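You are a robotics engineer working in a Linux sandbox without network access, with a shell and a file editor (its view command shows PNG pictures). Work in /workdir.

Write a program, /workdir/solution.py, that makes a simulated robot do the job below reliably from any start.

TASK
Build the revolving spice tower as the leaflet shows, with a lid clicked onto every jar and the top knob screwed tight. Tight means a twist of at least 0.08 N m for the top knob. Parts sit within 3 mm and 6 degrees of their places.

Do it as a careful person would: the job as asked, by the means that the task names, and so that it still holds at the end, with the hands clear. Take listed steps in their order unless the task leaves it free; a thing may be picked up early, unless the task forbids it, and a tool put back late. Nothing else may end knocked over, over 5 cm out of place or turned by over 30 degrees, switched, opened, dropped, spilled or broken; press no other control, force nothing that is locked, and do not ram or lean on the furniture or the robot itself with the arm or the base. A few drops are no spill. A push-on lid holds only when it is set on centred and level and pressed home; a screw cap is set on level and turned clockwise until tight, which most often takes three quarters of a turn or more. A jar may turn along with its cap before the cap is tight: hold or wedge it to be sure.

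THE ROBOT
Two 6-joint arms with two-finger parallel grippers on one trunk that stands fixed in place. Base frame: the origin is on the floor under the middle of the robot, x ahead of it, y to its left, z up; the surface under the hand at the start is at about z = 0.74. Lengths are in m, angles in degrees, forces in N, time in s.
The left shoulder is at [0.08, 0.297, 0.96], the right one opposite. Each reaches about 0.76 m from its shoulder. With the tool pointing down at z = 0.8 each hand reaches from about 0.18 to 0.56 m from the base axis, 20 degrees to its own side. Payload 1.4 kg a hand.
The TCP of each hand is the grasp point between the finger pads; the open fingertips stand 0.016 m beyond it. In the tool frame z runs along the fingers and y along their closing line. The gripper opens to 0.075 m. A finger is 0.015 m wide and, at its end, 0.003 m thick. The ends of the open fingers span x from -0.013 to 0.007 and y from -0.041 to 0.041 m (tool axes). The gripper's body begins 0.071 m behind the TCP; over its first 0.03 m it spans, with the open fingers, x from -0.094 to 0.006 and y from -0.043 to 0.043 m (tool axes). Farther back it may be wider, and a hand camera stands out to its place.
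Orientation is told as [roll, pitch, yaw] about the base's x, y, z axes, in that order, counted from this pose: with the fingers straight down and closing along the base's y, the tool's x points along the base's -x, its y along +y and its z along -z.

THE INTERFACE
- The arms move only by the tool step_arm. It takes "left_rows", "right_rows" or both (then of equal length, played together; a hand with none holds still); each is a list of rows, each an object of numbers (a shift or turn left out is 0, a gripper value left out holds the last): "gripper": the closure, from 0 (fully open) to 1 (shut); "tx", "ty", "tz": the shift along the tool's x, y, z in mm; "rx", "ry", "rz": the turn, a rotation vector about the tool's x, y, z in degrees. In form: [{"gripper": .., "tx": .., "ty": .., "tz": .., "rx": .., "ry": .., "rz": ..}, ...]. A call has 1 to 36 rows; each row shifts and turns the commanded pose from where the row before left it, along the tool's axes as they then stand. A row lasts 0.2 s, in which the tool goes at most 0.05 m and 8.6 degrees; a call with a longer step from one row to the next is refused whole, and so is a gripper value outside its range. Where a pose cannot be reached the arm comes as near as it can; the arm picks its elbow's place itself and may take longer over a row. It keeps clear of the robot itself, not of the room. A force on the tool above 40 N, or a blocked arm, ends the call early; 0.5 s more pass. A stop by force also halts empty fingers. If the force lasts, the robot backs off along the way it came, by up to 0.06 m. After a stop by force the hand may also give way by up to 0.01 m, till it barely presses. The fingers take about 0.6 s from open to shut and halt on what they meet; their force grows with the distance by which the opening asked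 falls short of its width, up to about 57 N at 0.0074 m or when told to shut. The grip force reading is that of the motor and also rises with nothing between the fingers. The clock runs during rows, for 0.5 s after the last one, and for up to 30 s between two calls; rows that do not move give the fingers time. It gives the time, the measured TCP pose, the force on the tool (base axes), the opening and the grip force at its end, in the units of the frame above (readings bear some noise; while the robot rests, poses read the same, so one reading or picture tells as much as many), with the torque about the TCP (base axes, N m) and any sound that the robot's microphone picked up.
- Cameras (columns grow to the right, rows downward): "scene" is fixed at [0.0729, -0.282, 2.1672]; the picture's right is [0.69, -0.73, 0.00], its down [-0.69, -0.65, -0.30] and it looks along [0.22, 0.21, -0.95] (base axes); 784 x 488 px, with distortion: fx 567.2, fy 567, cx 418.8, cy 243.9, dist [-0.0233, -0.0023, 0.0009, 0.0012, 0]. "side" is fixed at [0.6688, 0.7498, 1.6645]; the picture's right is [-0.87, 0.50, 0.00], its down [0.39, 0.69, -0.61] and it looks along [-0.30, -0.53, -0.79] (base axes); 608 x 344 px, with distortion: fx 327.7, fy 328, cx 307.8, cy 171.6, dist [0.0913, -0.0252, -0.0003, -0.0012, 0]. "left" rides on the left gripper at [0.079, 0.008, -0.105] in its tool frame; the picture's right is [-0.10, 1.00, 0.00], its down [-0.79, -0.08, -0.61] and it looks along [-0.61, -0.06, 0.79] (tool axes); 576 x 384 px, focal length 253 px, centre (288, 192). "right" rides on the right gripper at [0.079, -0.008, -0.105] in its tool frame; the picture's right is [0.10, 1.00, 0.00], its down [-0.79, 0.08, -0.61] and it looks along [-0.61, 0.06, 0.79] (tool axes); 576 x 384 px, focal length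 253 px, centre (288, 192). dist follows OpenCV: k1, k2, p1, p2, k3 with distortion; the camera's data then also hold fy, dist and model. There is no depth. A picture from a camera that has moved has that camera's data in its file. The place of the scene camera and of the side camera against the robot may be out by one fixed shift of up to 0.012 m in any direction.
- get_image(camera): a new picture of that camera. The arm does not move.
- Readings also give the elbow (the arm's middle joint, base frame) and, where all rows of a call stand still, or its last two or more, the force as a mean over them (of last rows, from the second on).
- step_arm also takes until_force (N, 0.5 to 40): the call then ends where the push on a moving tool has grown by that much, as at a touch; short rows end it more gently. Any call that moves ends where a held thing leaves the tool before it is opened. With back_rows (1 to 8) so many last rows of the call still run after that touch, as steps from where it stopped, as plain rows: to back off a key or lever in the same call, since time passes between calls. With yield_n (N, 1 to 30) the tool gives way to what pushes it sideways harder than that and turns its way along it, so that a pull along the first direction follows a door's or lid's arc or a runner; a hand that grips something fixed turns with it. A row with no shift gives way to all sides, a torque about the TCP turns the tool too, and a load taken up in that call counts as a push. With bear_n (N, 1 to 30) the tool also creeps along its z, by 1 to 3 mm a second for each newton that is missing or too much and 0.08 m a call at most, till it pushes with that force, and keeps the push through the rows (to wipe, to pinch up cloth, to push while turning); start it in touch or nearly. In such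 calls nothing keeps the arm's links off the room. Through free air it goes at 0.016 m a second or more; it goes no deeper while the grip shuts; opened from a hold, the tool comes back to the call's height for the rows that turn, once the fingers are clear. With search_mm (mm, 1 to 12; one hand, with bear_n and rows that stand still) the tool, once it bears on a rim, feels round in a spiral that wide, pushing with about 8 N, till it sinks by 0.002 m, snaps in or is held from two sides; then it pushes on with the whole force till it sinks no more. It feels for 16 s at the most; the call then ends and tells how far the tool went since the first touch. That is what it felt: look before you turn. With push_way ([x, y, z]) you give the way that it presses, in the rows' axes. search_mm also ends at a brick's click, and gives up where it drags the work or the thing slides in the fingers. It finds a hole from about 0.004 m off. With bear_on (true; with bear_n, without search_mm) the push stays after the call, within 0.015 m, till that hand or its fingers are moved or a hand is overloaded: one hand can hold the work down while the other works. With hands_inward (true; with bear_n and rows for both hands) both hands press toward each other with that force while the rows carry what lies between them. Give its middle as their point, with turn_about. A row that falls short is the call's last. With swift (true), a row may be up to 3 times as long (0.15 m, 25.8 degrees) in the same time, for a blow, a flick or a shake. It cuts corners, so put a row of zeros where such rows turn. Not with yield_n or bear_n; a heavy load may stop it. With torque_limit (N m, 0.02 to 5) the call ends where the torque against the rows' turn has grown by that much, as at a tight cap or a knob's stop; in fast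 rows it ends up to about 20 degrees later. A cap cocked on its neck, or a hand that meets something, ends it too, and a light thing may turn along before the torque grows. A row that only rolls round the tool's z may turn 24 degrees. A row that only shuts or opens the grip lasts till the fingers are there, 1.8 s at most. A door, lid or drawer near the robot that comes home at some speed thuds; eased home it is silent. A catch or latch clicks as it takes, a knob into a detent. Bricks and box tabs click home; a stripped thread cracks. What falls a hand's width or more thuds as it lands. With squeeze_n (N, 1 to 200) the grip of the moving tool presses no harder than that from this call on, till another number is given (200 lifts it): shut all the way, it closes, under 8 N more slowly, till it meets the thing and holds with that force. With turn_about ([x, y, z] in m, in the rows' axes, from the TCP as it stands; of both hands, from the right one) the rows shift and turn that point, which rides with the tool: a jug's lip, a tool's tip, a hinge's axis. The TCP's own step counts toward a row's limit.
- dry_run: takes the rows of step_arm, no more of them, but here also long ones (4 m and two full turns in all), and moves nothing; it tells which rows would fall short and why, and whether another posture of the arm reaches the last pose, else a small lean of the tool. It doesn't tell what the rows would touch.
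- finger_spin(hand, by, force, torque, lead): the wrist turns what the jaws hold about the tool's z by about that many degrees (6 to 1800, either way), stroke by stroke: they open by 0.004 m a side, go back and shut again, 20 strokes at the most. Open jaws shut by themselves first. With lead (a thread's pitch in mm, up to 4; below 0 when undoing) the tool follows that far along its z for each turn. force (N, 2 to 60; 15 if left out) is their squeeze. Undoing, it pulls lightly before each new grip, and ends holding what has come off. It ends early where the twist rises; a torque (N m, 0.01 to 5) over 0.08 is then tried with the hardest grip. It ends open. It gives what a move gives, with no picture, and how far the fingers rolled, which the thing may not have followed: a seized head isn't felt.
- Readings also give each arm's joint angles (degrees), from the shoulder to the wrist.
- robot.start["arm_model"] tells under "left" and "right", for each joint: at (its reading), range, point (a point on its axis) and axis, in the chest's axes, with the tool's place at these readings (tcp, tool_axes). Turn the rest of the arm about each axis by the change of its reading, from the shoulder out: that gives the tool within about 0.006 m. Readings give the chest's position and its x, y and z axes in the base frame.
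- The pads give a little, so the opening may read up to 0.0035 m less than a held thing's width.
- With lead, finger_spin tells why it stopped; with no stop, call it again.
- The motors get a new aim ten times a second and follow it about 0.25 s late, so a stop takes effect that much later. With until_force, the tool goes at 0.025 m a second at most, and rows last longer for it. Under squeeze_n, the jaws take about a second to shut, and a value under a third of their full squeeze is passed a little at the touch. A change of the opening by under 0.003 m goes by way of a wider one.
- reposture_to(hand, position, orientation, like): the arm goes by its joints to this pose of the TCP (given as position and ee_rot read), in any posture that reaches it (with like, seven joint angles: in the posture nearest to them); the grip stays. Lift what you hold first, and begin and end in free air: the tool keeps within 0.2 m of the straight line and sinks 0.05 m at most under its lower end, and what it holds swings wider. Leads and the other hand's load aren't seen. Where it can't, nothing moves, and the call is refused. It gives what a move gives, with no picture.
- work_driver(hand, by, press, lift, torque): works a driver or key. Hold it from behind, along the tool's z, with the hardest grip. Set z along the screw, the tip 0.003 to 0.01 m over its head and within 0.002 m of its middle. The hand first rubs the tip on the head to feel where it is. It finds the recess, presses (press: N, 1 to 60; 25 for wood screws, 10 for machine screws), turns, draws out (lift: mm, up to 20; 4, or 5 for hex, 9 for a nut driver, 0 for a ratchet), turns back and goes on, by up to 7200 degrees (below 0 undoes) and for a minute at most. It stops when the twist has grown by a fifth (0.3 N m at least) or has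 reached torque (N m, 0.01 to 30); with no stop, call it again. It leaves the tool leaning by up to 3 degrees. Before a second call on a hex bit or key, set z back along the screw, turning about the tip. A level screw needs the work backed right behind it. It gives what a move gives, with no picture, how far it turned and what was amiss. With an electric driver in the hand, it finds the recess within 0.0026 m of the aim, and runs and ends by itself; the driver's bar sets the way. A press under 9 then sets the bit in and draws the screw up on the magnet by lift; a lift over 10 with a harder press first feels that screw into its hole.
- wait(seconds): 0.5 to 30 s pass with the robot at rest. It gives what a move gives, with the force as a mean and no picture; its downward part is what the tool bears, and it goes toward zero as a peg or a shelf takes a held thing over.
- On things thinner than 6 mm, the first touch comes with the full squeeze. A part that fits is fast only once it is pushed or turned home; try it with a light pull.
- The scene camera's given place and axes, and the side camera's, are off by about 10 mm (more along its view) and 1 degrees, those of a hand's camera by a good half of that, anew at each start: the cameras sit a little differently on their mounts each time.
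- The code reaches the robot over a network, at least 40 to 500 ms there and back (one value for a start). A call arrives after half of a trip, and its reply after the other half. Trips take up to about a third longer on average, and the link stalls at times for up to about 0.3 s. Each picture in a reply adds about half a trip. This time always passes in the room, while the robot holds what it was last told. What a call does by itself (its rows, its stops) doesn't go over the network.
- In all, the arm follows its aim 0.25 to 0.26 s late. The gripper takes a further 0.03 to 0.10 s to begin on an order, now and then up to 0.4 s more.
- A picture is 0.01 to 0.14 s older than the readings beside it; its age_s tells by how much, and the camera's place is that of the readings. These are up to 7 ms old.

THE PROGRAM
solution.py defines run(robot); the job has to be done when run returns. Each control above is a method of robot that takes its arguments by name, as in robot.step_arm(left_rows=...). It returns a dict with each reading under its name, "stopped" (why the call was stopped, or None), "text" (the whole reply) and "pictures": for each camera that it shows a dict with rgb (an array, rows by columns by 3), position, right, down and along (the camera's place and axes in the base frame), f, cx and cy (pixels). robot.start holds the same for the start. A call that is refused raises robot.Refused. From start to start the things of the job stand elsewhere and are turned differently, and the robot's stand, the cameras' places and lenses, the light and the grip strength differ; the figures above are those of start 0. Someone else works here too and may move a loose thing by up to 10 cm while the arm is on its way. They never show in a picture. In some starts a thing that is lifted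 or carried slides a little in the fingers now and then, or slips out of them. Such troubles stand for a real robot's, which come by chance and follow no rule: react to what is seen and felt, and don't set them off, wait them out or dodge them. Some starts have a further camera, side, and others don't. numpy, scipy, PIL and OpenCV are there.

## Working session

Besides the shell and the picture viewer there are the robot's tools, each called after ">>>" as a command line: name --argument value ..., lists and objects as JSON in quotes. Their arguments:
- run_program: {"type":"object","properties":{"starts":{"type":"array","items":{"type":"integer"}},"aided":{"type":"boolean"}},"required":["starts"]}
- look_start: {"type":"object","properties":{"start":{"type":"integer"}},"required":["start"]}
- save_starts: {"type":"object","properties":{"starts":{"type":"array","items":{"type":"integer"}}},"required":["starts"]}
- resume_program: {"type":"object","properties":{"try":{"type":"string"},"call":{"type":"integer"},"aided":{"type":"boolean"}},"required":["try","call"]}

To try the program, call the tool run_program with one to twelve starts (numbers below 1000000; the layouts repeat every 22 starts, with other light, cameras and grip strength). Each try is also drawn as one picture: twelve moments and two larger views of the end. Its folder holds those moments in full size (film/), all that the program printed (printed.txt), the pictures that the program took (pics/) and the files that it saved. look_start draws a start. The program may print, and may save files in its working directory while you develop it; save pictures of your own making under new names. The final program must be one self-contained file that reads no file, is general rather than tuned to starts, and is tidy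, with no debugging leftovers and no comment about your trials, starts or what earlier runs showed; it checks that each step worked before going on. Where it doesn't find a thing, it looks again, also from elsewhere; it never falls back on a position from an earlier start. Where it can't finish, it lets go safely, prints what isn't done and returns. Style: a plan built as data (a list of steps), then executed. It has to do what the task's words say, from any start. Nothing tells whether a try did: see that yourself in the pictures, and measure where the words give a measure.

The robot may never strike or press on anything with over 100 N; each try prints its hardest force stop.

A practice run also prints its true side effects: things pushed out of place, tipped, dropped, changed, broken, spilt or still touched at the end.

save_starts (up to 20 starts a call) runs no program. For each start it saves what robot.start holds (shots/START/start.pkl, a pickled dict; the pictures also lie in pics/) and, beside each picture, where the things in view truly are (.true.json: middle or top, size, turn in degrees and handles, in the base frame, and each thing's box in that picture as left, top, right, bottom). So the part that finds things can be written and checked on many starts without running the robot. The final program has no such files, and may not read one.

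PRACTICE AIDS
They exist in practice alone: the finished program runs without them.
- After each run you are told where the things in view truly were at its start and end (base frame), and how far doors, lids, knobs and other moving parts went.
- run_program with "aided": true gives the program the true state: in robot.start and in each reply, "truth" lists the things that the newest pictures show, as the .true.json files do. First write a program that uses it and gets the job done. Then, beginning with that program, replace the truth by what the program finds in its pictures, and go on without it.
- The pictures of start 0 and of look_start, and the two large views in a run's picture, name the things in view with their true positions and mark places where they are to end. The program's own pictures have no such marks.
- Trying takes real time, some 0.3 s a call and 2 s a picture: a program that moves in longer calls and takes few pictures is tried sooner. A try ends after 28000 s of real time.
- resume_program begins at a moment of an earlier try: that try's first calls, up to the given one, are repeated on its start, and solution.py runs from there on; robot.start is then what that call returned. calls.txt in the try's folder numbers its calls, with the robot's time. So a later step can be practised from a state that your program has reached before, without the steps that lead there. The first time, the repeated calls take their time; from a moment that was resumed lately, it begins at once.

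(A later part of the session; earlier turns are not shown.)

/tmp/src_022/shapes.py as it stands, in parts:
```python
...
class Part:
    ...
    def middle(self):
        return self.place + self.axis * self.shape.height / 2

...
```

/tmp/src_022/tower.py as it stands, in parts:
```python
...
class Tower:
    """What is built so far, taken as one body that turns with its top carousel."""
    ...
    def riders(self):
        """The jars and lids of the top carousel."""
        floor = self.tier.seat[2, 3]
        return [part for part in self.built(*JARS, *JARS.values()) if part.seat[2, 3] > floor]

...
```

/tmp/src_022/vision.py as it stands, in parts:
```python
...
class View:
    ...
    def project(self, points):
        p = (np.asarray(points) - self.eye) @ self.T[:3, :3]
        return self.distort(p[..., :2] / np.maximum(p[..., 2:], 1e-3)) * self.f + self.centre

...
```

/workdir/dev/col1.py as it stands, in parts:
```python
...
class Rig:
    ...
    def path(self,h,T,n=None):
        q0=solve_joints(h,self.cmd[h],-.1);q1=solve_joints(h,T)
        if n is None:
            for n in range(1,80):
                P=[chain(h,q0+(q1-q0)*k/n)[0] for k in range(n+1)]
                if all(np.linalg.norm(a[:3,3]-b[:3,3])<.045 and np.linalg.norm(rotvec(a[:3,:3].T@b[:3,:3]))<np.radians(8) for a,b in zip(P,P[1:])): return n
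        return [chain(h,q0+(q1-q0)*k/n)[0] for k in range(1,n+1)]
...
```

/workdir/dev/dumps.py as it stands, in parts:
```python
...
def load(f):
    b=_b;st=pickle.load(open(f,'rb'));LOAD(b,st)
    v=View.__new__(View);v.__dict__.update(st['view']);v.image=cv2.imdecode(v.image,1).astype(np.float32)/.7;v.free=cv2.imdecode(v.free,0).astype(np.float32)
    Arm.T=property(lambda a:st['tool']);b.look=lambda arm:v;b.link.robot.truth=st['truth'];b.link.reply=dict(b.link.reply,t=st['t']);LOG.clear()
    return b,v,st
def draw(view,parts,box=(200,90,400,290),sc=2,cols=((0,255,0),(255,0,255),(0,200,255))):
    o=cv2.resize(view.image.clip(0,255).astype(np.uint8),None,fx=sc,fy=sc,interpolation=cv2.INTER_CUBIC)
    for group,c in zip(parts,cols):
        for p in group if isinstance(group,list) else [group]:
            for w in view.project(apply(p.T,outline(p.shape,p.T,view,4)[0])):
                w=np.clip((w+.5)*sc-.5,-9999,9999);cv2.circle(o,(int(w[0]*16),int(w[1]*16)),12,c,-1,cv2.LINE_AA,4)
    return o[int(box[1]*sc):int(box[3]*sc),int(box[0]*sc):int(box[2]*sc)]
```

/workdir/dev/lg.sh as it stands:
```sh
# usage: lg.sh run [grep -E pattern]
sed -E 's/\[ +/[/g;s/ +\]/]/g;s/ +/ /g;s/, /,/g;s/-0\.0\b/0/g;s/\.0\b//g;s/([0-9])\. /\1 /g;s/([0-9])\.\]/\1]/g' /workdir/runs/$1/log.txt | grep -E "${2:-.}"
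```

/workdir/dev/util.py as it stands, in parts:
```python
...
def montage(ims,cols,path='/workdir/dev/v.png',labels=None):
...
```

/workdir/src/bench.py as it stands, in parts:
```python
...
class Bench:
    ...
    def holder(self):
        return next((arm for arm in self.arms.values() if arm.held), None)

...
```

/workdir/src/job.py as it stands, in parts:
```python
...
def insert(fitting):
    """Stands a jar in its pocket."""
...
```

```bash
cd /workdir; bash dev/lg.sh 025_start150 | sed -n 1,222p | cut -c1-170
```

```text
68 survey 17 21 0.29
68 === saved p01 call 41
68 plan large carousel [0.53 0.12 0.75] [-0 -0 1] 2.751 [('right',40,40,40)]
95 hover large carousel 0.871 [2 1.3 0.4]
100 descend [[0,0.6,2],[0.2,-0.6,0.5]]
101 grip 49 51.4
103 held 0.625 [-0 0 -0] err [-1 2 -0] 0/0
108 held 0.55 [0.1 0.5 -0.1] err [-2 1 -1] 0/0
108 rod 0.855 [0 -0.7 1.7 0]
111 descend [[-0.7,1.4,0.5]]
120 stud [-1.5 0.7 3.8] [-0.3 0.5 -4.7] [1.2 -0.2 -13.2]
131 slid 3 [2.4 -0.9 0.1]
138 tower 0.722 [1.8 -0.2 -1.3 -0.1]
138 placed large carousel 0.764 True
138 === saved p02 call 67
138 plan large jar [0.47 0.39 0.74] [-0 0 1] 2.9 [('left',40,40,40)]
153 hover large jar 0.779 [-0.5 0.1 -0.1]
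155 descend [[-1.8,-1.9,-0.4]]
157 grip 42.6 44
159 held 0.75 [-1.3 1.3 -0] err [1 -0 -1] 0/1
163 held 0.543 [-0.2 -0.1 -0] err [1 1 0] 12/12
163 tower 0.76 [-1.7 -3.3 -0.2 0]
167 descend [[-0.1,1.4,1.7]]
171 hook 0.81 [5.9 1.4 7.5] [-2.2 0.5 1] -> [-1.2 0.9 -3.8]
173 down [-0.4 1.4 0]
177 tower 0.698 [0.3 0.8 -0.4 -0.6]
177 placed large jar 0.648 True
177 === saved p03 call 87
177 plan large jar [0.35 0.3 0.75] [-0 -0 1] 3.037 [('right',52,52,52)]
201 hover large jar 0.392 [1.8 -1.1 0.5]
207 descend [[-2.8,-1,-3.9],[0.3,-0.4,-0.7]]
208 grip 42.9 44
211 held 0.696 [-0.8 0.7 -0] err [-0 4 -1] 0/0
217 held 0.598 [-0.4 -0.2 -0] err [-1 1 1] 12/12
217 tower 0.664 [3.8 -1.5 0.4 0.4]
221 descend [[-0.5,0.6,1]]
224 hook 1.17 [5.5 0.6 9] [-2.5 0.6 -0.8] -> [-3.1 -0.8 -5.9]
226 down [-1.8 -0.6 0.6]
230 tower 0.643 [-1.1 -0.3 0.2 1.5]
230 placed large jar 0.498 True
230 === saved p04 call 110
230 plan large jar [0.3 -0.05 0.75] [-0.26 0 0.97] 4.383 [('left',40,48,40)]
230 revolve right 109.748 109.746 30
238 tower 0.663 [-2.5 1 0.3 0.3]
248 swept [-1.2 11.6 -0.5]
252 tower 0.695 [-0.8 -1.8 -0.4 -17.8]
252 plan large jar [0.3 -0.05 0.75] [-0.26 0 0.97] 3.492 [('left',40,48,40)]
270 hover large jar 0.786 [-0.2 -0.3 -0.1]
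272 descend [[-1,0.3,0.5]]
274 grip 42.6 44
276 held 0.519 [-0.2 0.6 -0] err [0 0 0] 15/15
280 held 0.512 [-0.2 -0.1 -0] err [-0 2 -1] 13/13
280 tower 0.635 [-1 -3.9 0 0.5]
283 descend [[-0.6,0.1,0.8]]
287 hook 0.8 [5.4 0.1 6.6] [-1.4 0.5 0.8] -> [-1.5 1.1 -4.3]
289 down [-1.3 2 1]
293 tower 0.655 [-0.2 1.4 -0.7 -0.3]
293 placed large jar 0.738 True
293 === saved p05 call 140
293 plan large jar [0.23 0.21 0.76] [0.99 -0.1 0.05] 4.644 [('left',52,-35,52)]
293 revolve left 106.984 106.982 40
299 tower 0.587 [-0.9 3.6 0.5 0.1]
310 swept [1.3 6.2 -0]
314 tower 0.685 [-4.3 -0.1 -0.5 -16.7]
314 plan large jar [0.23 0.21 0.76] [0.99 -0.1 0.05] 3.762 [('left',52,-35,52)]
321 hover large jar 0.574 [-0.6 0.1 0]
324 descend [[-1.8,0.2,0.6]]
326 grip 42.2 44
328 held 0.538 [-0.3 0.3 0] err [1 0 -1] 91/86
335 held 0.274 [-1.1 0.1 0] err [3 1 -0] 170/12
335 tower 0.62 [0.1 0.4 1 -0.2]
339 descend [[0.5,1.2,1.7]]
343 hook 1.19 [6.5 1.2 9.8] [-3.5 -0.7 -1.9] -> [-3.7 1.1 -5.2]
344 down [-2.5 1.6 2.5]
348 tower 0.534 [-0.5 0.5 -1.1 -0]
348 placed large jar 0.365 True
348 === saved p06 call 168
348 plan red lid [0.59 0.38 0.74] [-0 0 1] 2.875 [('left',40,40,40)]
355 hover red lid 0.892 [-0.4 0.6 -0.1]
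357 descend [[-0.4,-0.3,0.2]]
358 grip 44.5 46
360 held 0.835 [0 0.5 -0.1] err [-1 -1 1] 0/0
365 held 0.775 [0.3 0.7 0.1] err [-2 0 -1] 12/12
365 tower 0.571 [1.6 0.1 1.1 -0.1]
369 descend [[-0.1,0.6,0.7]]
375 hook 0.31 [5.5 0.6 3.5] [0.9 0.9 1.2] [0.2 0.8 1] -> [0.9 -0.1 -0.8]
379 held 0.773 [-0 0.2 0.1] err [-2 1 0] 1/0
379 tower 0.469 [-0.7 -0.9 -1.3 -0.5]
383 descend [[-0.7,1,1.1]]
389 hook 0.3 [2.8 1 3.9] [1.1 1.7 2.8] [-1.1 -0.3 4.1] -> [-0.1 0.1 -0.5]
392 held 0.668 [-0 0.1 0.1] err [-1 0 -0] 0/0
392 tower 0.471 [-0 -0.4 0 -0.4]
396 descend [[0.2,0.7,2]]
401 hook 0.31 [7.7 0.7 4.9] [1.3 1.1 1.2] -> [2.4 0.8 0.5]
404 held 0.714 [-0.1 -0 0.1] err [-1 1 -0] 1/0
404 tower 0.5 [-0.1 0.6 -0.2 0.1]
408 descend [[1,-0.6,0.4]]
414 hook 0.3 [2.5 -0.6 3.2] [0.6 1.7 2.4] [-0.6 1.6 2.2] -> [0.7 0.6 0.1]
417 TROUBLE the red lid does not go into its place ['set_on','attempts']
417 === saved p06_ call 207
420 held 0.773 [-0.2 -0.3 -0] err [-2 0 0] 12/12
420 tower 0.546 [0.6 0 1.4 -0.4]
423 descend [[0.7,2.3,1]]
428 hook 0.31 [6.2 2.3 3.9] [-0.3 -0.3 -0.2] -> [0.6 -0.1 -1.2]
431 held 0.747 [-0 0.2 0.1] err [-0 -1 1] 1/0
431 tower 0.47 [-1.3 1.2 -1.4 0.3]
436 descend [[-0.2,1.6,2.1]]
441 hook 0.32 [3.3 1.6 5] [0.9 2.4 3.2] [0.2 0.7 3] -> [1 0.4 0.1]
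445 held 0.694 [-0 0.1 0.1] err [-0 -0 0] 0/0
445 tower 0.428 [0.3 -0.4 -0 -1.1]
449 descend [[-0.4,1.4,0.8]]
455 hook 0.31 [7.1 1.3 3.6] [3.6 0.1 0.3] [0.9 0.4 0.2] -> [2.4 -0.1 0.1]
458 held 0.795 [-0.2 -0.3 -0] err [-1 1 0] 0/0
458 tower 0.48 [0.3 -1.5 0.3 -0.8]
462 descend [[0.7,1.2,1.4]]
468 hook 0.31 [2.2 1.2 4.2] [0.1 2.6 3.1] [-1.5 1.6 4] -> [0 -0 -0.7]
472 TROUBLE the red lid does not go into its place ['set_on','attempts']
475 held 0.796 [-0 0.2 -0] err [0 -0 -0] 0/0
478 descend [[-0.4,-1.1,-0.1]]
483 hover red lid 0.916 [-1 -0.2 -0.3]
483 === saved p06_ call 247
483 plan red lid [0.58 0.28 0.75] [-0 0 1] 2.898 [('left',40,40,40)]
487 hover red lid 0.912 [-0.8 0.5 -0.2]
489 descend [[0.3,-0.1,0.4]]
491 grip 45.2 46
492 held 0.722 [0.1 0.6 0] err [-0 0 2] 0/0
498 held 0.748 [0.4 0.9 0] err [-1 -0 -0] 12/12
498 tower 0.584 [0.8 1.2 1.2 1.1]
502 descend [[-0.5,1.3,-1.1]]
506 hook 0.3 [5 1.3 1.7] [0.4 0.5 -0.2] -> [0.9 0 -1.9]
510 held 0.717 [0 0.2 0.1] err [-1 1 1] 0/0
510 tower 0.457 [-0.5 -1 -1.3 -0.2]
514 descend [[-0.4,1.1,-0.8]]
520 hook 0.31 [3.1 1.1 2] [-0.2 0.9 0.5] [-0.6 0.7 0.5] -> [0.5 0 -0.8]
523 held 0.645 [0 0.1 0.1] err [-1 1 0] 0/0
523 tower 0.443 [-0.2 0.2 0.4 0.1]
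528 descend [[-1.7,1.6,-0.2]]
532 hook 0.31 [5.8 1.6 2.7] [1.1 1.2 0.8] -> [1 -0.1 -0.9]
535 held 0.724 [-0.2 -0.3 -0] err [-1 1 1] 0/0
535 tower 0.449 [0.3 -0.3 -0.4 -0.2]
539 descend [[0.1,1,-0.1]]
545 hook 0.31 [1.6 1 2.7] [-0.1 -0.1 1.4] [-0.4 1.4 1.5] -> [-0.3 0.5 -0.8]
548 TROUBLE the red lid does not go into its place ['set_on','attempts']
548 === saved p06_ call 285
551 held 0.767 [0.1 0.2 0.1] err [-2 1 -0] 12/12
551 tower 0.546 [0.2 0.1 1.2 0]
555 descend [[-0.7,0.2,-1.6]]
560 hook 0.32 [4.8 0.2 1.3] [0.2 -0 -0.4] -> [1.2 0.6 -1.6]
563 held 0.686 [0 0.1 0.1] err [-1 -0 0] 1/0
563 tower 0.428 [-0.6 1.3 -0.9 0.1]
567 descend [[-0.1,1,1.6]]
573 hook 0.31 [3.4 1 4.4] [-0.3 2.3 2.9] [-0.3 1.4 2.6] -> [0.5 -0.1 -0.7]
576 held 0.745 [-0.2 -0.3 -0] err [-0 1 1] 0/0
576 tower 0.484 [0.4 -1.6 -0.1 -0.6]
580 descend [[-0.5,1.8,0.7]]
585 hook 0.31 [7 1.8 3.6] [-0.7 0.8 1.1] -> [1 0.3 -0.5]
588 held 0.703 [0 0.2 0.1] err [-1 1 -0] 1/1
588 tower 0.439 [-0.2 -0.4 0.2 0.2]
592 descend [[-1,1,0.8]]
598 hook 0.31 [0.6 1 3.7] [-0.8 0.2 3] [-2.4 0.8 4.1] -> [-0.7 1.1 -1]
602 TROUBLE the red lid does not go into its place ['set_on','attempts']
602 === saved p06_ call 316
605 held 0.756 [-0.2 -0.2 -0] err [-1 1 0] 12/12
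605 tower 0.532 [0.4 0.5 0.5 0.1]
608 descend [[-0.7,1.9,0.7]]
613 hook 0.32 [4.8 1.9 3.7] [-0.4 1.3 1] -> [0.4 1 -1.5]
616 held 0.722 [0.1 0.3 0.1] err [-0 0 0] 0/0
616 tower 0.448 [-0.6 1.1 -0.8 -0.1]
620 descend [[0.5,2,1.5]]
626 hook 0.31 [4 2 4.4] [0.4 0.4 3.1] [-1.1 1.7 3.5] -> [-0.5 -0.4 -0.8]
630 held 0.666 [0 0 0] err [-0 -0 -0] 0/0
630 tower 0.437 [-0.4 0.7 0.3 -0.1]
634 descend [[-0.6,1.4,0.8]]
638 hook 0.32 [6.9 1.4 3.7] [1.9 -0.4 1.4] -> [2.1 0.1 -0.6]
642 held 0.712 [-0.1 -0.3 -0] err [-0 0 1] 0/0
642 tower 0.462 [0.1 -0.5 -0.3 -0.8]
646 descend [[0.3,1.3,-0.1]]
651 hook 0.32 [1.8 1.3 2.8] [-1.2 0.3 3.3] [-2.7 0.7 3.4] -> [0.2 -0.4 -0.8]
655 TROUBLE the red lid does not go into its place ['set_on','attempts']
658 held 0.859 [0 0.2 0] err [-0 0 0] 0/0
660 descend [[-1.4,0.9,-0.4]]
665 hover red lid 0.916 [-1.9 -0.4 -0.5]
665 === saved p06_ call 355
665 plan red lid [0.37 0.04 0.75] [-0 0 1] 2.78 [('right',40,40,40)]
682 hover red lid 0.914 [2.4 -2.2 0.6]
684 descend [[-0.6,1.8,0.5]]
686 grip 44.8 46
688 held 0.821 [0.4 1.5 0] err [-1 1 -1] 0/0
691 held 0.74 [-0 -0 0.1] err [-0 0 -0] 12/12
691 tower 0.594 [1.2 -0.2 0.4 0.3]
695 descend [[-0.1,0.1,0.9]]
700 hook 0.32 [5.4 0.1 3.8] [-3.5 1 0.8] -> [-1.4 0.5 -5.5]
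701 press 5 [-1.45 0.23 10.12] []
701 EXTRA {'heard': 'snap'}
702 press 10 [0.13 -1.03 9.36] ['snap']
706 tower 0.487 [0.9 -1 0 -0.4]
706 placed red lid 0.911 True
706 === saved p07 call 378
706 plan red lid [0.37 0.22 0.75] [-0 0 1] 2.988 [('left',40,40,40)]
720 hover red lid 0.916 [0.5 -0.1 0.1]
722 descend [[-0.5,1,-0.3]]
724 grip 44.5 46
726 held 0.803 [0.4 1.8 0] err [0 -0 0] 0/0
730 held 0.719 [0 0.1 0.1] err [-1 -0 -1] 12/12
730 tower 0.607 [-0 -2.1 0.1 -0.3]
734 descend [[-0.6,0.6,-0.2]]
738 hook 0.32 [4.9 0.6 2.7] [-0.7 0.7 0.7] -> [-0 0.4 -0.3]
742 held 0.734 [-0 0.1 0] err [-1 -0 -0] 1/1
742 tower 0.527 [-0.5 -0.7 -0.7 -0.7]
746 descend [[-0.5,-0.2,-0.2]]
752 hook 0.3 [3 -0.2 2.6] [-0.6 2.6 0.6] [1 -1 0.5] -> [0.8 0.9 0.2]
755 held 0.674 [-0 0.1 -0] err [-1 0 -0] 0/0
755 tower 0.537 [0.2 -0.2 -0 -0.7]
759 descend [[-0.2,1.2,-0.6]]
764 hook 0.31 [7.3 1.2 2.3] [1.2 -0.6 0.1] -> [2 0.9 0.1]
767 held 0.706 [-0 -0 0] err [-0 -1 -1] 0/1
767 tower 0.546 [-0.7 1.5 0.1 -0.1]
771 descend [[0.5,1.2,0.8]]
774 hook 0.3 [2 1.2 3.7] [-0.6 3.1 3.3] [-0.1 1.6 3.1] no catch
777 TROUBLE the red lid does not go into its place ['set_on','attempts']
777 === saved p07_ call 417
780 held 0.752 [-0.2 -0.3 0.1] err [-1 -0 -0] 12/12
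```

```bash
cd /workdir; ls runs/025_start150/*.jpg | head -20; ls runs/025_start150/d03*; cat dev/sn.py; cat dev/dumps.py
```

```text
runs/025_start150/s0108_above_large_carousel.jpg
runs/025_start150/s0138_placed_large_carousel.jpg
runs/025_start150/s0163_above_large_jar.jpg
runs/025_start150/s0177_placed_large_jar.jpg
runs/025_start150/s0201_hover.jpg
runs/025_start150/s0217_above_large_jar.jpg
runs/025_start150/s0230_placed_large_jar.jpg
runs/025_start150/s0280_above_large_jar.jpg
runs/025_start150/s0293_placed_large_jar.jpg
runs/025_start150/s0335_above_large_jar.jpg
runs/025_start150/s0335_slid.jpg
runs/025_start150/s0348_placed_large_jar.jpg
runs/025_start150/s0365_above_red_lid.jpg
runs/025_start150/s0379_above_red_lid.jpg
runs/025_start150/s0392_above_red_lid.jpg
runs/025_start150/s0404_above_red_lid.jpg
runs/025_start150/s0420_above_red_lid.jpg
runs/025_start150/s0431_above_red_lid.jpg
runs/025_start150/s0445_above_red_lid.jpg
runs/025_start150/s0445_tower.jpg
runs/025_start150/d0314_tower.pkl
runs/025_start150/d0321_loose.pkl
runs/025_start150/d0328_held.pkl
runs/025_start150/d0335_held.pkl
runs/025_start150/d0335_tower.pkl
runs/025_start150/d0348_tower.pkl
runs/025_start150/d0355_loose.pkl
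runs/025_start150/d0360_held.pkl
runs/025_start150/d0365_held.pkl
runs/025_start150/d0365_tower.pkl
runs/025_start150/d0379_held.pkl
runs/025_start150/d0379_tower.pkl
runs/025_start150/d0392_held.pkl
runs/025_start150/d0392_tower.pkl
import sys;sys.path.insert(0,'/workdir/dev')
from util import *
# usage: sn.py run cols scale x0 y0 x1 y1 pattern...
run=sys.argv[1];cols=int(sys.argv[2]);sc=float(sys.argv[3]);x0,y0,x1,y1=map(int,sys.argv[4:8])
fs=[f for p in sys.argv[8:] for f in sorted(glob.glob(f'/workdir/runs/{run}/{p}'))]
montage([cv2.resize(np.array(Image.open(f).convert('RGB'))[y0:y1,x0:x1],None,fx=sc,fy=sc,interpolation=cv2.INTER_AREA if sc<1 else cv2.INTER_CUBIC) for f in fs],cols,labels=['/'.join(f.split('/')[3:])[4:] for f in fs])
import sys,glob;sys.path.insert(0,'/workdir/dev')
from fake import *
import fake
fake.DUMPING=False
LOG=[];fake.DEBUG=lambda *a:LOG.append(a)
_b=Bench(Counter(Fake()));fake._B[:]=[_b]
def load(f):
    b=_b;st=pickle.load(open(f,'rb'));LOAD(b,st)
    v=View.__new__(View);v.__dict__.update(st['view']);v.image=cv2.imdecode(v.image,1).astype(np.float32)/.7;v.free=cv2.imdecode(v.free,0).astype(np.float32)
    Arm.T=property(lambda a:st['tool']);b.look=lambda arm:v;b.link.robot.truth=st['truth'];b.link.reply=dict(b.link.reply,t=st['t']);LOG.clear()
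    return b,v,st
def draw(view,parts,box=(200,90,400,290),sc=2,cols=((0,255,0),(255,0,255),(0,200,255))):
    o=cv2.resize(view.image.clip(0,255).astype(np.uint8),None,fx=sc,fy=sc,interpolation=cv2.INTER_CUBIC)
    for group,c in zip(parts,cols):
        for p in group if isinstance(group,list) else [group]:
            for w in view.project(apply(p.T,outline(p.shape,p.T,view,4)[0])):
                w=np.clip((w+.5)*sc-.5,-9999,9999);cv2.circle(o,(int(w[0]*16),int(w[1]*16)),12,c,-1,cv2.LINE_AA,4)
    return o[int(box[1]*sc):int(box[3]*sc),int(box[0]*sc):int(box[2]*sc)]
```

```bash
cd /workdir; cat src/shapes.py src/vision.py
```

```text
# ---------------------------------------------------------------- the parts

TABLE_Z, MAT_Z = 0.74, 0.749
MM = 0.001
GREY = np.array([1, 1, 1], np.float32) / 3
TINTS = {"brown": (0.5, -0.8, -0.2), "cream": (0.3, 0.4, 0.3), "glass": (0.2, 0.3, 0.5),
         "red": (0.7, -0.7, 0), "yellow": (0.2, 0.6, -0.7), "mat": (-0.7, 0, 0.7)}


class Shape:
    """A kind of part as upright tubes (x, y, outer radius, inner radius, bottom, top), given in mm.

    tint is the mix of red, green and blue in which it stands out; it has its colour up to the height
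    painted. glints are the rings (radius, height) that shine on a clear part.
    """

    def __init__(self, name, colour, count, tubes, glints=(), painted=1000):
        self.name, self.colour, self.count = name, colour, count
        self.tint = np.array(TINTS[colour], np.float32)
        self.tubes, self.glints, self.painted = np.array(tubes) * MM, np.array(glints) * MM, painted * MM
        self.radius = self.tubes[:, 2].max()
        self.height = self.tubes[:, 5].max()
        self.base, self.crown = self.tubes[0, 2], self.tubes[self.tubes[:, 5].argmax(), 2]
        self.flip = pose(rot_y(math.pi), UP * self.height)
        self.pockets = self.tubes[np.abs(self.tubes[:, :2]).sum(1) > 0]


def pockets(at, outer, inner, bottom, top):
    return [(at * x, at * y, outer, inner, bottom, top) for x, y in ((1, 0), (0, 1), (-1, 0), (0, -1))]


FOOT = Shape("foot", "brown", 1, [(0, 0, 70, 0, 4.3, 8), (0, 0, 5.5, 0, 18, 168), (0, 0, 3, 0, 168, 178)], painted=9)
LARGE_CAROUSEL = Shape("large carousel", "brown", 1,
                       [(0, 0, 73, 0, 0.6, 3.7), (0, 0, 12, 5.8, 3.7, 30)] + pockets(46, 25.7, 22.7, 3.8, 15))
SMALL_CAROUSEL = Shape("small carousel", "cream", 1,
                       [(0, 0, 65, 0, 2, 3.7), (0, 0, 12, 5.9, 3.7, 62)] + pockets(42, 21.7, 18.7, 3.7, 15), painted=0)
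LARGE_JAR = Shape("large jar", "glass", 4, [(0, 0, 22, 0, 1.3, 46.5), (0, 0, 20, 18.2, 46.5, 55)],
                  glints=[(19.1, 55), (20.8, 46.6)], painted=0)
SMALL_JAR = Shape("small jar", "glass", 4, [(0, 0, 18, 0, 1.3, 37.5), (0, 0, 16, 14.2, 37.5, 46)],
                  glints=[(15.1, 46), (16.8, 37.6)], painted=0)
LARGE_LID = Shape("red lid", "red", 4, [(0, 0, 23, 0, 1.1, 12.5)])
SMALL_LID = Shape("yellow lid", "yellow", 4, [(0, 0, 19, 0, 1.1, 12.5)])
SPACER = Shape("spacer tube", "cream", 1, [(0, 0, 11, 6.2, 1.3, 55)], painted=0)
KNOB = Shape("top knob", "brown", 1, [(0, 0, 10, 0, 0, 14), (0, 0, 16, 0, 14, 25.6)], painted=0)
SHAPES = [FOOT, LARGE_CAROUSEL, SMALL_CAROUSEL, LARGE_LID, SMALL_LID, KNOB, SPACER, LARGE_JAR, SMALL_JAR]


class Part:
    """A part and its best known pose; the origin is the middle of its underside.

    Once it is built in, seat is its pose on the tower's foot; fast tells that it has clicked on or is tight.
    """

    def __init__(self, shape, T):
        self.shape, self.T = shape, T
        self.seat, self.fast = None, False

    @property
    def place(self):
        return self.T[:3, 3]

    @property
    def axis(self):
        return self.T[:3, 2]

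    @property
    def middle(self):
        return self.place + self.axis * self.shape.height / 2

    @property
    def top(self):
        return self.place + self.axis * self.shape.height

    def readings(self):
        """The poses that the part may be taken to have: either end of a lying tube may be its top."""
        ends = 2 if self.shape is SPACER and self.axis[2] < 0.7 else 1
        return [self.T, self.T @ self.shape.flip][:ends]

    def edges(self, view):
        return outline(self.shape, self.T, view) + (self.shape.tint,)

    def in_sight(self, view):
        ring = self.middle + self.shape.radius * np.array([(1, 0, 0), (-1, 0, 0), (0, 1, 0), (0, -1, 0)])
        return view.shows(view.project(np.vstack([ring, self.place, self.middle]))).any()

# ---------------------------------------------------------------- pictures

GLINT, CREASE, RIM, PALE_RIM = range(4)
WOOD = np.array([170, 130, 82], np.float32)
EITHER_WAY = np.array([[0.33, 1.0], [0.34, 0.0], [0.33, -1.0]], np.float32)


def sample(image, uv):
    """Bilinear samples of an image at an array of pixel places."""
    count = np.size(uv) // 2
    places = np.zeros(((count // 256 + 1) * 256, 2), np.float32)
    places[:count] = np.reshape(uv, (-1, 2))
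    out = cv2.remap(image, places.clip(-1e4, 1e4).reshape(-1, 256, 2), None, cv2.INTER_LINEAR,
                    borderMode=cv2.BORDER_REPLICATE)
    return out.reshape((-1,) + image.shape[2:])[:count].reshape(np.shape(uv)[:-1] + image.shape[2:])


def ramp(value, low, high):
    return np.clip((value - low) / (high - low), 0, 1)


def wood_gains(images):
    """The gains that give the table's wood its usual colour in a camera's images."""
    pixels = np.vstack([image[::4, ::4].reshape(-1, 3) for image in images])
    red, green, blue = pixels.T
    wood = (red > 1.5 * blue) & (green > 1.15 * blue) & (red > green) & (red > 60)
    return WOOD / np.median(pixels[wood], 0) if wood.sum() > 200 else np.ones(3, np.float32)


def warmth(image):
    return (image[..., 0] - image[..., 2]) / (image[..., 0] + image[..., 2] + 8)


def colour_share(image, colour):
    """From 0 to 1, how surely each pixel is red, brown or yellow; glare changes little in it."""
    red, green, blue = np.moveaxis(image, -1, 0)
    if colour == "yellow":
        return ramp(green - 1.3 * blue, 34, 52) * (red > green)
    redness = red - 1.8 * green + 0.8 * blue
    vivid = np.maximum(ramp(redness, 52, 78), ramp(redness / (green + 15), 0.9, 1.3))
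    return vivid if colour == "red" else ramp(redness / np.minimum(green + 20, 100), 0.08, 0.16) * (1 - vivid)


class View:
    """A picture with the best known pose T of its camera."""

    def __init__(self, camera, picture, gains=1):
        self.camera = camera
        self.image = cv2.GaussianBlur(np.asarray(picture["rgb"], np.float32), (0, 0), 0.6) * gains
        axes = np.array([picture["right"], picture["down"], picture["along"]], float).T
        self.T = self.given = pose(rot(rotvec(axes)), picture["position"])
        self.f = np.array([picture["f"], picture.get("fy", picture["f"])], float)
        self.centre = np.array([picture["cx"], picture["cy"]]) - 0.5
        self.dist = np.asarray(picture["dist"], float) if picture.get("dist") is not None else None
        self.free = np.zeros(self.image.shape[:2], np.float32)
        self.free[3:-3, 3:-3] = 1
        self.patches = None

    @property
    def eye(self):
        return self.T[:3, 3]

    def distort(self, xy):
        if self.dist is None:
            return xy
        k1, k2, p1, p2, k3 = self.dist
        x, y = xy[..., 0], xy[..., 1]
        r2 = np.minimum(x * x + y * y, 2.0)
        scale = 1 + r2 * (k1 + r2 * (k2 + r2 * k3))
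        return np.stack([x * scale + 2 * p1 * x * y + p2 * (r2 + 2 * x * x),
                         y * scale + 2 * p2 * x * y + p1 * (r2 + 2 * y * y)], -1)

    def project(self, points):
        p = (np.asarray(points) - self.eye) @ self.T[:3, :3]
        return self.distort(p[..., :2] / np.maximum(p[..., 2:], 1e-3)) * self.f + self.centre

    def rays(self, uv):
        seen = (np.asarray(uv, float) - self.centre) / self.f
        xy = seen
        for _ in range(5):
            xy = xy + seen - self.distort(xy)
        return unit(np.concatenate([xy, np.ones_like(xy[..., :1])], -1) @ self.T[:3, :3].T)

    def on_plane(self, uv, z):
        ray = self.rays(uv)
        return self.eye + ray * (z - self.eye[2]) / np.minimum(ray[..., 2:], -1e-3)

    def shows(self, uv):
        return sample(self.free, uv) > 0.99

    def cover(self, corners):
        """Marks what lies behind the hull of these points as not shown."""
        hull = cv2.convexHull(self.project(corners).clip(-1e4, 1e4).round().astype(np.int32))
        cv2.fillConvexPoly(self.free, hull, 0)
        cv2.polylines(self.free, [hull], True, 0, 5)

    def normals(self, points, tangents):
        """Pixel places of edge points, and the normals to the left of their tangents."""
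        uv = self.project(points)
        along = unit(self.project(points + 1e-5 * tangents) - uv)
        return uv, np.stack([along[..., 1], -along[..., 0]], -1)

    def slopes(self, points, normals):
        """How many pixels an edge moves along its normal for a metre along each base axis."""
        uv = self.project(points)
        return np.stack([((self.project(points + 1e-6 * e) - uv) * normals).sum(-1) for e in np.eye(3)], -1) * 1e6


def hidden(shape, T, points, eye, pad=-0.0003):
    """Which of the points the part hides from the eye."""
    back = inverse(T)
    p = apply(back, points)[:, None, :]
    d = apply(back, eye) - p
    x, y, outer, inner, bottom, top = shape.tubes.T
    rise = np.where(np.abs(d[..., 2]) < 1e-9, 1e-9, d[..., 2])
    ta, tb = (bottom - pad - p[..., 2]) / rise, (top + pad - p[..., 2]) / rise
    t0, t1 = np.maximum(np.minimum(ta, tb), 0), np.minimum(np.maximum(ta, tb), 1)
    px, py, dx, dy = p[..., 0] - x, p[..., 1] - y, d[..., 0], d[..., 1]
    nearest = np.clip(-(px * dx + py * dy) / (dx * dx + dy * dy + 1e-12), t0, t1)
    r0, r1, least = (np.hypot(px + t * dx, py + t * dy) for t in (t0, t1, nearest))
    return ((t0 < t1) & (least < outer + pad) & (np.maximum(r0, r1) > inner - pad)).any(1)


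def outline(shape, T, view, spacing=3.0):
    """The part's visible edges: points and tangents in its own frame, and the kind of each.

    On the silhouette (RIM, or PALE_RIM where the part has no telling colour) View.normals point outward.
    """
    eye = apply(inverse(T), view.eye)
    step = spacing * np.linalg.norm(eye - UP * shape.height / 2) / view.f[0]
    points, tangents, tags = [], [], []

    def circle(x, y, radius, z, tag):
        a = np.linspace(0, 2 * np.pi, int(np.clip(2 * np.pi * radius / step, 12, 120)), endpoint=False)
        points.append(np.stack([x + radius * np.cos(a), y + radius * np.sin(a), z + 0 * a], 1))
        tangents.append(np.stack([-np.sin(a), np.cos(a), 0 * a], 1))
        tags.append(np.full(len(a), tag))

    glinting = len(shape.glints) > 0 and T[2, 2] > 0.8 and unit(eye - UP * shape.height)[2] > 0.3
    for k, (x, y, outer, inner, bottom, top) in enumerate(shape.tubes):
        for j, (radius, z) in enumerate(((outer, top), (outer, bottom), (inner, top), (inner, bottom))):
            if radius > 0 and not (glinting and z > 0.01):
                circle(x, y, radius, z, 10 * k + j)
        away = math.hypot(eye[0] - x, eye[1] - y)
        if away > outer:
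            count = int((top - bottom) * away / math.hypot(away, eye[2] - top) / step)
            z = bottom + (top - bottom) * (np.arange(count) + 0.5) / max(count, 1)
            for side in (-1, 1):
                a = math.atan2(eye[1] - y, eye[0] - x) + side * math.acos(outer / away)
                points.append(np.stack([x + outer * math.cos(a) + 0 * z, y + outer * math.sin(a) + 0 * z, z], 1))
                tangents.append(np.tile(UP, (count, 1)))
                tags.append(np.full(count, 10 * k + 4))
    for k, (radius, z) in enumerate(shape.glints if glinting else ()):
        circle(0, 0, radius, z, -1 - k)
    points, tangents, tags = np.vstack(points), np.vstack(tangents), np.concatenate(tags)
    keep = ~hidden(shape, np.eye(4), points + np.outer(tags < 0, UP * MM), eye)
    points, tangents, tags = points[keep], tangents[keep], tags[keep]
    aside = unit(np.cross(tangents, points - eye)) * step / spacing
    left, right = (hidden(shape, np.eye(4), eye + 3 * (points + s * aside - eye), eye, 0) for s in (1, -1))
    tangents[left & ~right] *= -1
    kinds = np.select([tags < 0, left == right, points[:, 2] < shape.painted], [GLINT, CREASE, RIM], PALE_RIM)
    keep = (kinds != CREASE) | (shape.colour != "glass")
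    return points[keep], tangents[keep], kinds[keep]


def edge_contrast(view, uv, normals, kinds, tint):
    """How plainly the picture shows each edge at these pixel places, in grey levels."""
    contrast = np.zeros(uv.shape[:-1], np.float32)
    glint = kinds == GLINT
    at, across = uv[..., ~glint, :], normals[~glint]
    drop = sample(view.image, at - across) - sample(view.image, at + across)
    either = drop @ EITHER_WAY
    contrast[..., ~glint] = np.where(kinds[~glint] == RIM, drop @ tint, np.hypot(either[..., 0], either[..., 1]))
    if glint.any():
        at, across = uv[..., glint, :], 2.2 * normals[glint]
        inner, middle, outer = (sample(view.image, at + k * across) @ tint for k in (-1, 0, 1))
        contrast[..., glint] = 1.5 * (middle - (inner + outer) / 2 - 0.3 * np.abs(inner - outer))
    return contrast


def find_edges(view, uv, normals, kinds, tint, reach):
    """The offset along each normal to the likeliest edge, and that edge's contrast."""
    offsets = np.arange(-reach, reach + 0.01, 0.5)
    contrast = edge_contrast(view, uv + offsets[:, None, None] * normals, normals, kinds, tint).T
    middle = contrast[:, 1:-1]
    peaks = (middle >= contrast[:, :-2]) & (middle > contrast[:, 2:])
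    liking = np.sqrt(np.maximum(middle, 0)) * peaks * np.exp(-(offsets[1:-1] / reach) ** 2)
    rows, best = np.arange(len(uv)), liking.argmax(1) + 1
    a, b, c = (contrast[rows, best + k] for k in (-1, 0, 1))
    offset = offsets[best] + 0.25 * np.clip((a - c) / np.minimum(a - 2 * b + c, -1e-6), -1, 1)
    return offset, np.where(liking.max(1) > 0, b, 0)
```

```bash
cd /workdir; cat src/finder.py
```

```text
# ---------------------------------------------------------------- finding the parts

LEAFLET_HALF, LEAFLET_PROFILE = 0.22, ((-0.005, 0), (0.13, 0.28), (0.22, 0))
FAINT, PLAIN, CERTAIN = 0.36, 0.45, 0.72
SEARCH_ORDER = [(LARGE_LID,), (SMALL_LID,), (FOOT, LARGE_CAROUSEL), (SMALL_CAROUSEL,), (KNOB,),
                (SMALL_JAR, LARGE_JAR, SPACER)]


class Site:
    """The table, the mat on it and the leaflet that stands behind the mat."""

    def __init__(self, overhead, mat):
        self.mat = mat
        self.middle = mat.T[:3, 3]
        self.xs = self.middle[0] + np.arange(-0.3, 0.37, 0.004)
        self.ys = self.middle[1] + np.arange(-0.63, 0.63, 0.004)
        self.floor = grid(self.xs, self.ys, [TABLE_Z]).reshape(len(self.xs), len(self.ys), 3)
        uv = overhead.project(self.floor)
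        colours, shown = sample(overhead.image, uv), overhead.shows(uv)
        wood = self.opened((warmth(colours) > 0.25) & shown, 3)
        self.front = self.near_edge(wood)
        bare = ~wood & shown
        self.leaflet = self.tent(bare & (self.floor[..., 0] > self.middle[0]) & (mat.depth(self.floor) < -0.01)
                                 & (np.abs(self.floor[..., 1] - self.middle[1]) < 0.4))
        self.floor[..., 2] = self.ground(self.floor)

    @staticmethod
    def opened(mask, size):
        return cv2.morphologyEx(mask.astype(np.uint8), cv2.MORPH_OPEN, np.ones((size, size))) > 0

    def near_edge(self, mask):
        """The two ends of the straight side that a patch on the table turns to the robot."""
        points = np.array([(self.xs[column.argmax()], y) for column, y in zip(mask.T, self.ys) if column.any()])
        lines = zip(points[::3], points[len(points) // 3::3])
        x, y = points[max((np.abs((points - a) @ (unit(b - a)[::-1] * (1, -1))) < 0.006 for a, b in lines), key=sum)].T
        return np.stack([np.polyval(np.polyfit(y, x, 1), y[[0, -1]]), y[[0, -1]]], 1)

    def tent(self, pale):
        """The leaflet's frame: x runs backward from the middle of its lower edge."""
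        patches = cv2.findContours(np.uint8(self.opened(pale, 3)), cv2.RETR_EXTERNAL, cv2.CHAIN_APPROX_SIMPLE)[0]
        if not patches or cv2.contourArea(paper := max(patches, key=cv2.contourArea)) < 500:
            return pose(None, (*self.middle[:2] + (0.19, 0), TABLE_Z))
        a, b = self.near_edge(cv2.fillConvexPoly(np.zeros(pale.shape, np.uint8), cv2.convexHull(paper), 1))
        return pose(rot_z(math.atan2(a[0] - b[0], b[1] - a[1])), (*(a + b) / 2, TABLE_Z))

    def cover_leaflet(self, view):
        corners = apply(self.leaflet, [(x, y * LEAFLET_HALF, z) for x, z in LEAFLET_PROFILE for y in np.linspace(-1, 1, 9)])
        ahead = (corners - view.eye) @ view.T[:3, 2] > 0.02
        if ahead.sum() > 2:
            view.cover(corners[ahead])

    def ground(self, points):
        return np.where(self.mat.depth(points) > 0, MAT_Z, TABLE_Z)

    def behind_front(self, points):
        (x0, y0), (x1, y1) = self.front
        return points[..., 0] - x0 - (points[..., 1] - y0) * (x1 - x0) / (y1 - y0)

    def inside_table(self, points):
        return np.min([self.behind_front(points), points[..., 1] - self.ys[0], self.ys[-1] - points[..., 1]], 0)

    def postures(self, shape, middle):
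        """Groups of poses in which a part may rest about here: standing, astride the mat's edge, on its side."""
        depth = self.mat.depth(middle)
        spins = [rot_z(a) for a in np.radians(np.arange(0, 90, 6) if len(shape.pockets) else [0])]
        levels = [MAT_Z] * int(depth > -0.025) + [TABLE_Z] * int(depth < 0.025 - shape.base)
        standing = [pose(spin, (*middle[:2], z)) for z in levels for spin in spins]
        if -shape.base - 0.03 < depth < 0.015:
            for span in (1.05, 1.35, 1.8):
                tilt = math.asin(min((MAT_Z - TABLE_Z) / (span * shape.base), 0.5))
                R = rot(np.cross(UP, self.mat.outward(middle)) * tilt)
                place = (*middle[:2] - R[:2, 2] * shape.height / 2, TABLE_Z + shape.base * math.sin(tilt))
                standing += [pose(R @ spin, place) for spin in spins]
        yield standing
        if shape.radius < shape.height < 0.1:
            turns = [rot_z(a) @ rot_y(math.pi / 2) for a in np.radians(np.arange(0, 360, 15))]
            yield [pose(R, (*middle[:2], z + shape.radius) - R[:, 2] * shape.height / 2) for z in levels for R in turns]

    def slack(self, part):
        """Stands a part exactly upright where it must be, and tells how its pose is still free."""
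        spin = 1 if len(part.shape.pockets) else FIRM
        depth = self.mat.depth(part.place)
        if part.axis[2] > math.cos(0.003 / part.shape.base) and not -part.shape.base + 0.004 < depth < -0.002:
            part.T = pose(upright(part.T)[:3, :3], (*part.middle[:2], MAT_Z if depth > -0.003 else TABLE_Z))
            return 1, 1, FIRM, FIRM, FIRM, spin
        return 1, 1, 0.002, 0.1, 0.1, 0.1

    def settle(self, part):
        """Raises a part that was fitted as sunk into the bench."""
        points = np.vstack(hull_points(part))
        part.T = shifted(part.T, UP * max(self.ground(points).min() - points[:, 2].min(), 0))

    def share(self, view, colour):
        """For each pixel: how surely it shows a part of this colour, and whether that can be told there."""
        if colour not in ("glass", "cream"):
            return colour_share(view.image, colour), view.free
        rows, columns = view.free.shape
        coarse = view.on_plane(grid(np.arange(0.5, rows, 2), np.arange(0.5, columns, 2))[:, ::-1], MAT_Z - 0.004)
        on_mat, on_table = (cv2.resize(d.reshape(rows // 2, -1).astype(np.float32), (columns, rows))
                            for d in (self.mat.depth(coarse), self.inside_table(coarse)))
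        mat, wood = (on_mat > 0.006) & (view.free > 0), (on_mat < -0.008) & (on_table > 0.004) & (view.free > 0)
        soft = cv2.GaussianBlur(view.image, (0, 0), 1.2)
        share = ramp(warmth(soft), 0.29, 0.22)
        if mat.sum() > 100:
            usual = np.median(soft[mat], 0)
            paler = np.maximum(ramp(warmth(soft) - warmth(usual), 0.015, 0.04), ramp(soft[..., 0] / usual[0], 1.3, 1.6))
            share = np.where(mat, paler, share)
        return share, (mat | wood).astype(np.float32)


def upright(T):
    """T turned the shortest way, about its origin, till its z axis points up."""
    lean = np.cross(T[:3, 2], UP)
    return nudged(T, np.r_[0, 0, 0, unit(lean) * math.atan2(np.linalg.norm(lean), T[2, 2])])


def match(part, views, others, shifts=np.zeros((1, 3))):
    """From 0 to 1, how plainly the views show the part when it is moved by each of the shifts.

    Where a view has a map of patches, the part must also fill its patch and end where that ends.
    """
    edged, edges, filled, fills = np.zeros(len(shifts)), 1.0, 0, 0
    for view in views:
        points, _, normals, kinds, tint = open_edges(view, part, others)
        if len(points) < 8:
            continue
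        weight, some = math.sqrt(len(points)), slice(None, None, len(points) // 90 + 1)
        points, normals, kinds = points[some], np.float32(normals[some]), kinds[some]
        uv = view.project(apply(part.T, points))
        if len(shifts) > 1:
            moved = np.stack([view.project(apply(part.T, points) + MM * e) - uv for e in np.eye(3)])
            uv = uv + np.tensordot(shifts / MM, moved, 1)
        uv = np.float32(uv).reshape(len(shifts), -1, 2)
        contrast = edge_contrast(view, uv, normals, kinds, tint)
        plain = (kinds == CREASE) | (kinds == PALE_RIM)
        along = normals[plain, ::-1] * np.float32([1, -1])
        contrast[:, plain] -= edge_contrast(view, uv[:, plain], along, kinds[plain], tint)
        light = sample(view.image, uv[len(uv) // 2]).mean()
        edged += np.tanh(contrast / (1 + 0.07 * light)).mean(1) * weight
        edges += weight
        rim = (kinds >= RIM) & (points[:, 2] < 0.1)
        if view.patches is not None and rim.any():
            inner, outer = (sample(view.patches, uv[:, rim] + k * normals[rim]) for k in (-2, 3))
            filled += (inner - outer).mean(1) * weight
            fills += (np.abs(inner) + np.abs(outer)).mean(1) * weight
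    return edged / edges if np.ndim(fills) == 0 else (edged / edges + filled / (fills + 8)) / 2


def slide_to_match(part, views, others, shifts):
    scores = match(part, views, others, shifts)
    part.T = shifted(part.T, shifts[scores.argmax()])
    return scores.max()


def level_shifts(span, step):
    line = np.arange(-span, span + step / 2, step)
    return grid(line, line, [0])


def fit_pose(part, views, others, slack, reaches=(4, 3, 2.5), frame=None, riders=()):
    """Nudges a part onto its edges and those of the parts it bears, and tells how plainly it then shows.

    slack is how far it may shift along, and turn about, the axes of the frame (the base's if left out).
    """
    start, loose = part.T, np.diag(np.asarray(slack, float))
    if frame is not None:
        R = frame[:3, :3]
        loose = np.block([[R, np.cross(R.T, part.place - frame[:3, 3]).T], [0 * R, R]]) @ loose
    firmness = np.linalg.inv(loose).T @ np.linalg.inv(loose)
    for reach in reaches:
        H, g = firmness, firmness @ difference(part.T, start)
        for seen in filter(None, (sight(view, thing, others, reach) for view in views for thing in (part, *riders))):
            miss, _, J = seen.misses()
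            J[:, 3:] += np.cross(seen.thing.place - part.place, J[:, :3])
            weight = 1 / (1 + (4 * miss / reach) ** 2) / seen.noise ** 2
            H, g = H + J.T * weight @ J, g + J.T * weight @ miss
        twist, pivot = -np.linalg.solve(H, g), part.place
        for thing in (part, *riders):
            thing.T = shifted(turned(thing.T, pivot, twist[3:]), twist[:3])
    return match(part, views, others)[0]


def best_views(views, place, count=5):
    showing = [view for view in views if view.shows(view.project(place[None]))[0]]
    return sorted(showing, key=lambda v: (v.camera != "scene") * np.linalg.norm(v.eye - place) / v.f[0])[:count]


def recognise(site, shapes, place, views, others):
    """Parts of these shapes in their best poses about here, each with how plainly it shows."""
    views, results = best_views(views, place), []
    for groups in zip(*(site.postures(shape, place) for shape in shapes)):
        for shape, poses in zip(shapes, groups):
            guesses = [Part(shape, T) for T in poses]
            scores = [slide_to_match(part, views, others, level_shifts(0.02, 0.0025)) for part in guesses]
            for k in np.argsort(scores)[-3:]:
                fit_pose(guesses[k], views, others, site.slack(guesses[k]))
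                results.append((fit_pose(guesses[k], views, others, site.slack(guesses[k])), guesses[k]))
        if results and max(score for score, _ in results) > CERTAIN:
            break
    return results


def hull_points(part):
    a = np.linspace(0, 2 * np.pi, 16, endpoint=False)
    return [apply(part.T, np.vstack([np.stack([x + outer * np.cos(a), y + outer * np.sin(a), z + 0 * a], 1)
                                     for z in (bottom, top)])) for x, y, outer, _, bottom, top in part.shape.tubes]


def with_patches(site, view, colour, known):
    """The view with a map: 1 on this colour where no known part explains it, -1 off it, 0 where unsure."""
    masked, view = copy.copy(view), copy.copy(view)
    masked.free = view.free.copy()
    for corners in (c for part in known if part.in_sight(view) for c in hull_points(part)):
        masked.cover(corners)
    share, sure = site.share(masked, colour)
    view.patches = np.float32((2 * share - 1) * sure)
    return view


def likely_places(site, shape, views):
    """Where the views agree on a patch of about the shape's size, best first."""
    total, weight = 0, 0.3
    spots = site.floor + UP * min(shape.height / 2, 0.02) * (shape.radius < 0.05)
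    for view in views:
        patch = sample(view.patches, view.project(spots)) * unit(view.eye - spots)[..., 2] ** 4
        total, weight = total + np.maximum(patch, 0), weight + np.abs(patch)
    disc = cv2.getStructuringElement(cv2.MORPH_ELLIPSE, (2 * int(shape.radius / 0.004) + 1,) * 2)
    heat = cv2.filter2D(total / weight * (site.inside_table(spots) > -0.01), -1, disc / disc.sum())
    heat = cv2.GaussianBlur(heat, (0, 0), 1)
    peaks = (heat == cv2.dilate(heat, disc, iterations=2)) & (heat > (0.15 if shape.radius < 0.05 else 0.4))
    return list(spots[peaks][np.argsort(-heat[peaks])])


def overlap(a, b):
    return np.linalg.norm((a.middle - b.middle)[:2]) < (a.shape.radius + b.shape.radius) * 0.8


def find_parts(site, views, wanted, known=()):
    """Looks for one part of each shape in wanted; a second round finds those that a neighbour outshone."""
    found, wanted = [], list(wanted)
    for group in SEARCH_ORDER * 2:
        shapes = [shape for shape in group if shape in wanted]
        if not shapes:
            continue
        others = [*known, *found]
        marked = [with_patches(site, view, shapes[0].colour, others) for view in views]
        places = likely_places(site, shapes[0], marked)[:sum(wanted.count(s) for s in shapes) + 3]
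        results = [result for place in places for result in recognise(site, shapes, place, marked, others)]
        for score, part in sorted(results, key=lambda result: -result[0]):
            if score > PLAIN and part.shape in wanted and not any(overlap(part, p) for p in [*known, *found]):
                wanted.remove(part.shape)
                found.append(part)
    return found
```

```bash
cd /workdir; cat > dev/j1.py <<'E'
import sys;sys.path.insert(0,'/workdir/dev')
from dumps import *
from util import montage
ims=[];ls=[]
for f in sys.argv[1:]:
    b,v,st=load('/workdir/runs/'+f+'.pkl')
    p=b.parts[st['part']] if 'part' in st else b.holder.held if b.holder else Tower(b).riders[-1]
    u=v.project(p.middle[None])[0]; box=(u[0]-75,u[1]-75,u[0]+75,u[1]+75); box=[int(max(x,0)) for x in box]
    ims.append(draw(v,[],box,3));ls.append(f[9:])
montage(ims,3,labels=ls)
E
python3 dev/j1.py 025_start150/d0321_loose 025_start150/d0328_held 025_start150/d0335_held 025_start150/d0280_held 025_start150/d0348_tower 025_start150/d0293_tower
```

```text
(no output)
```

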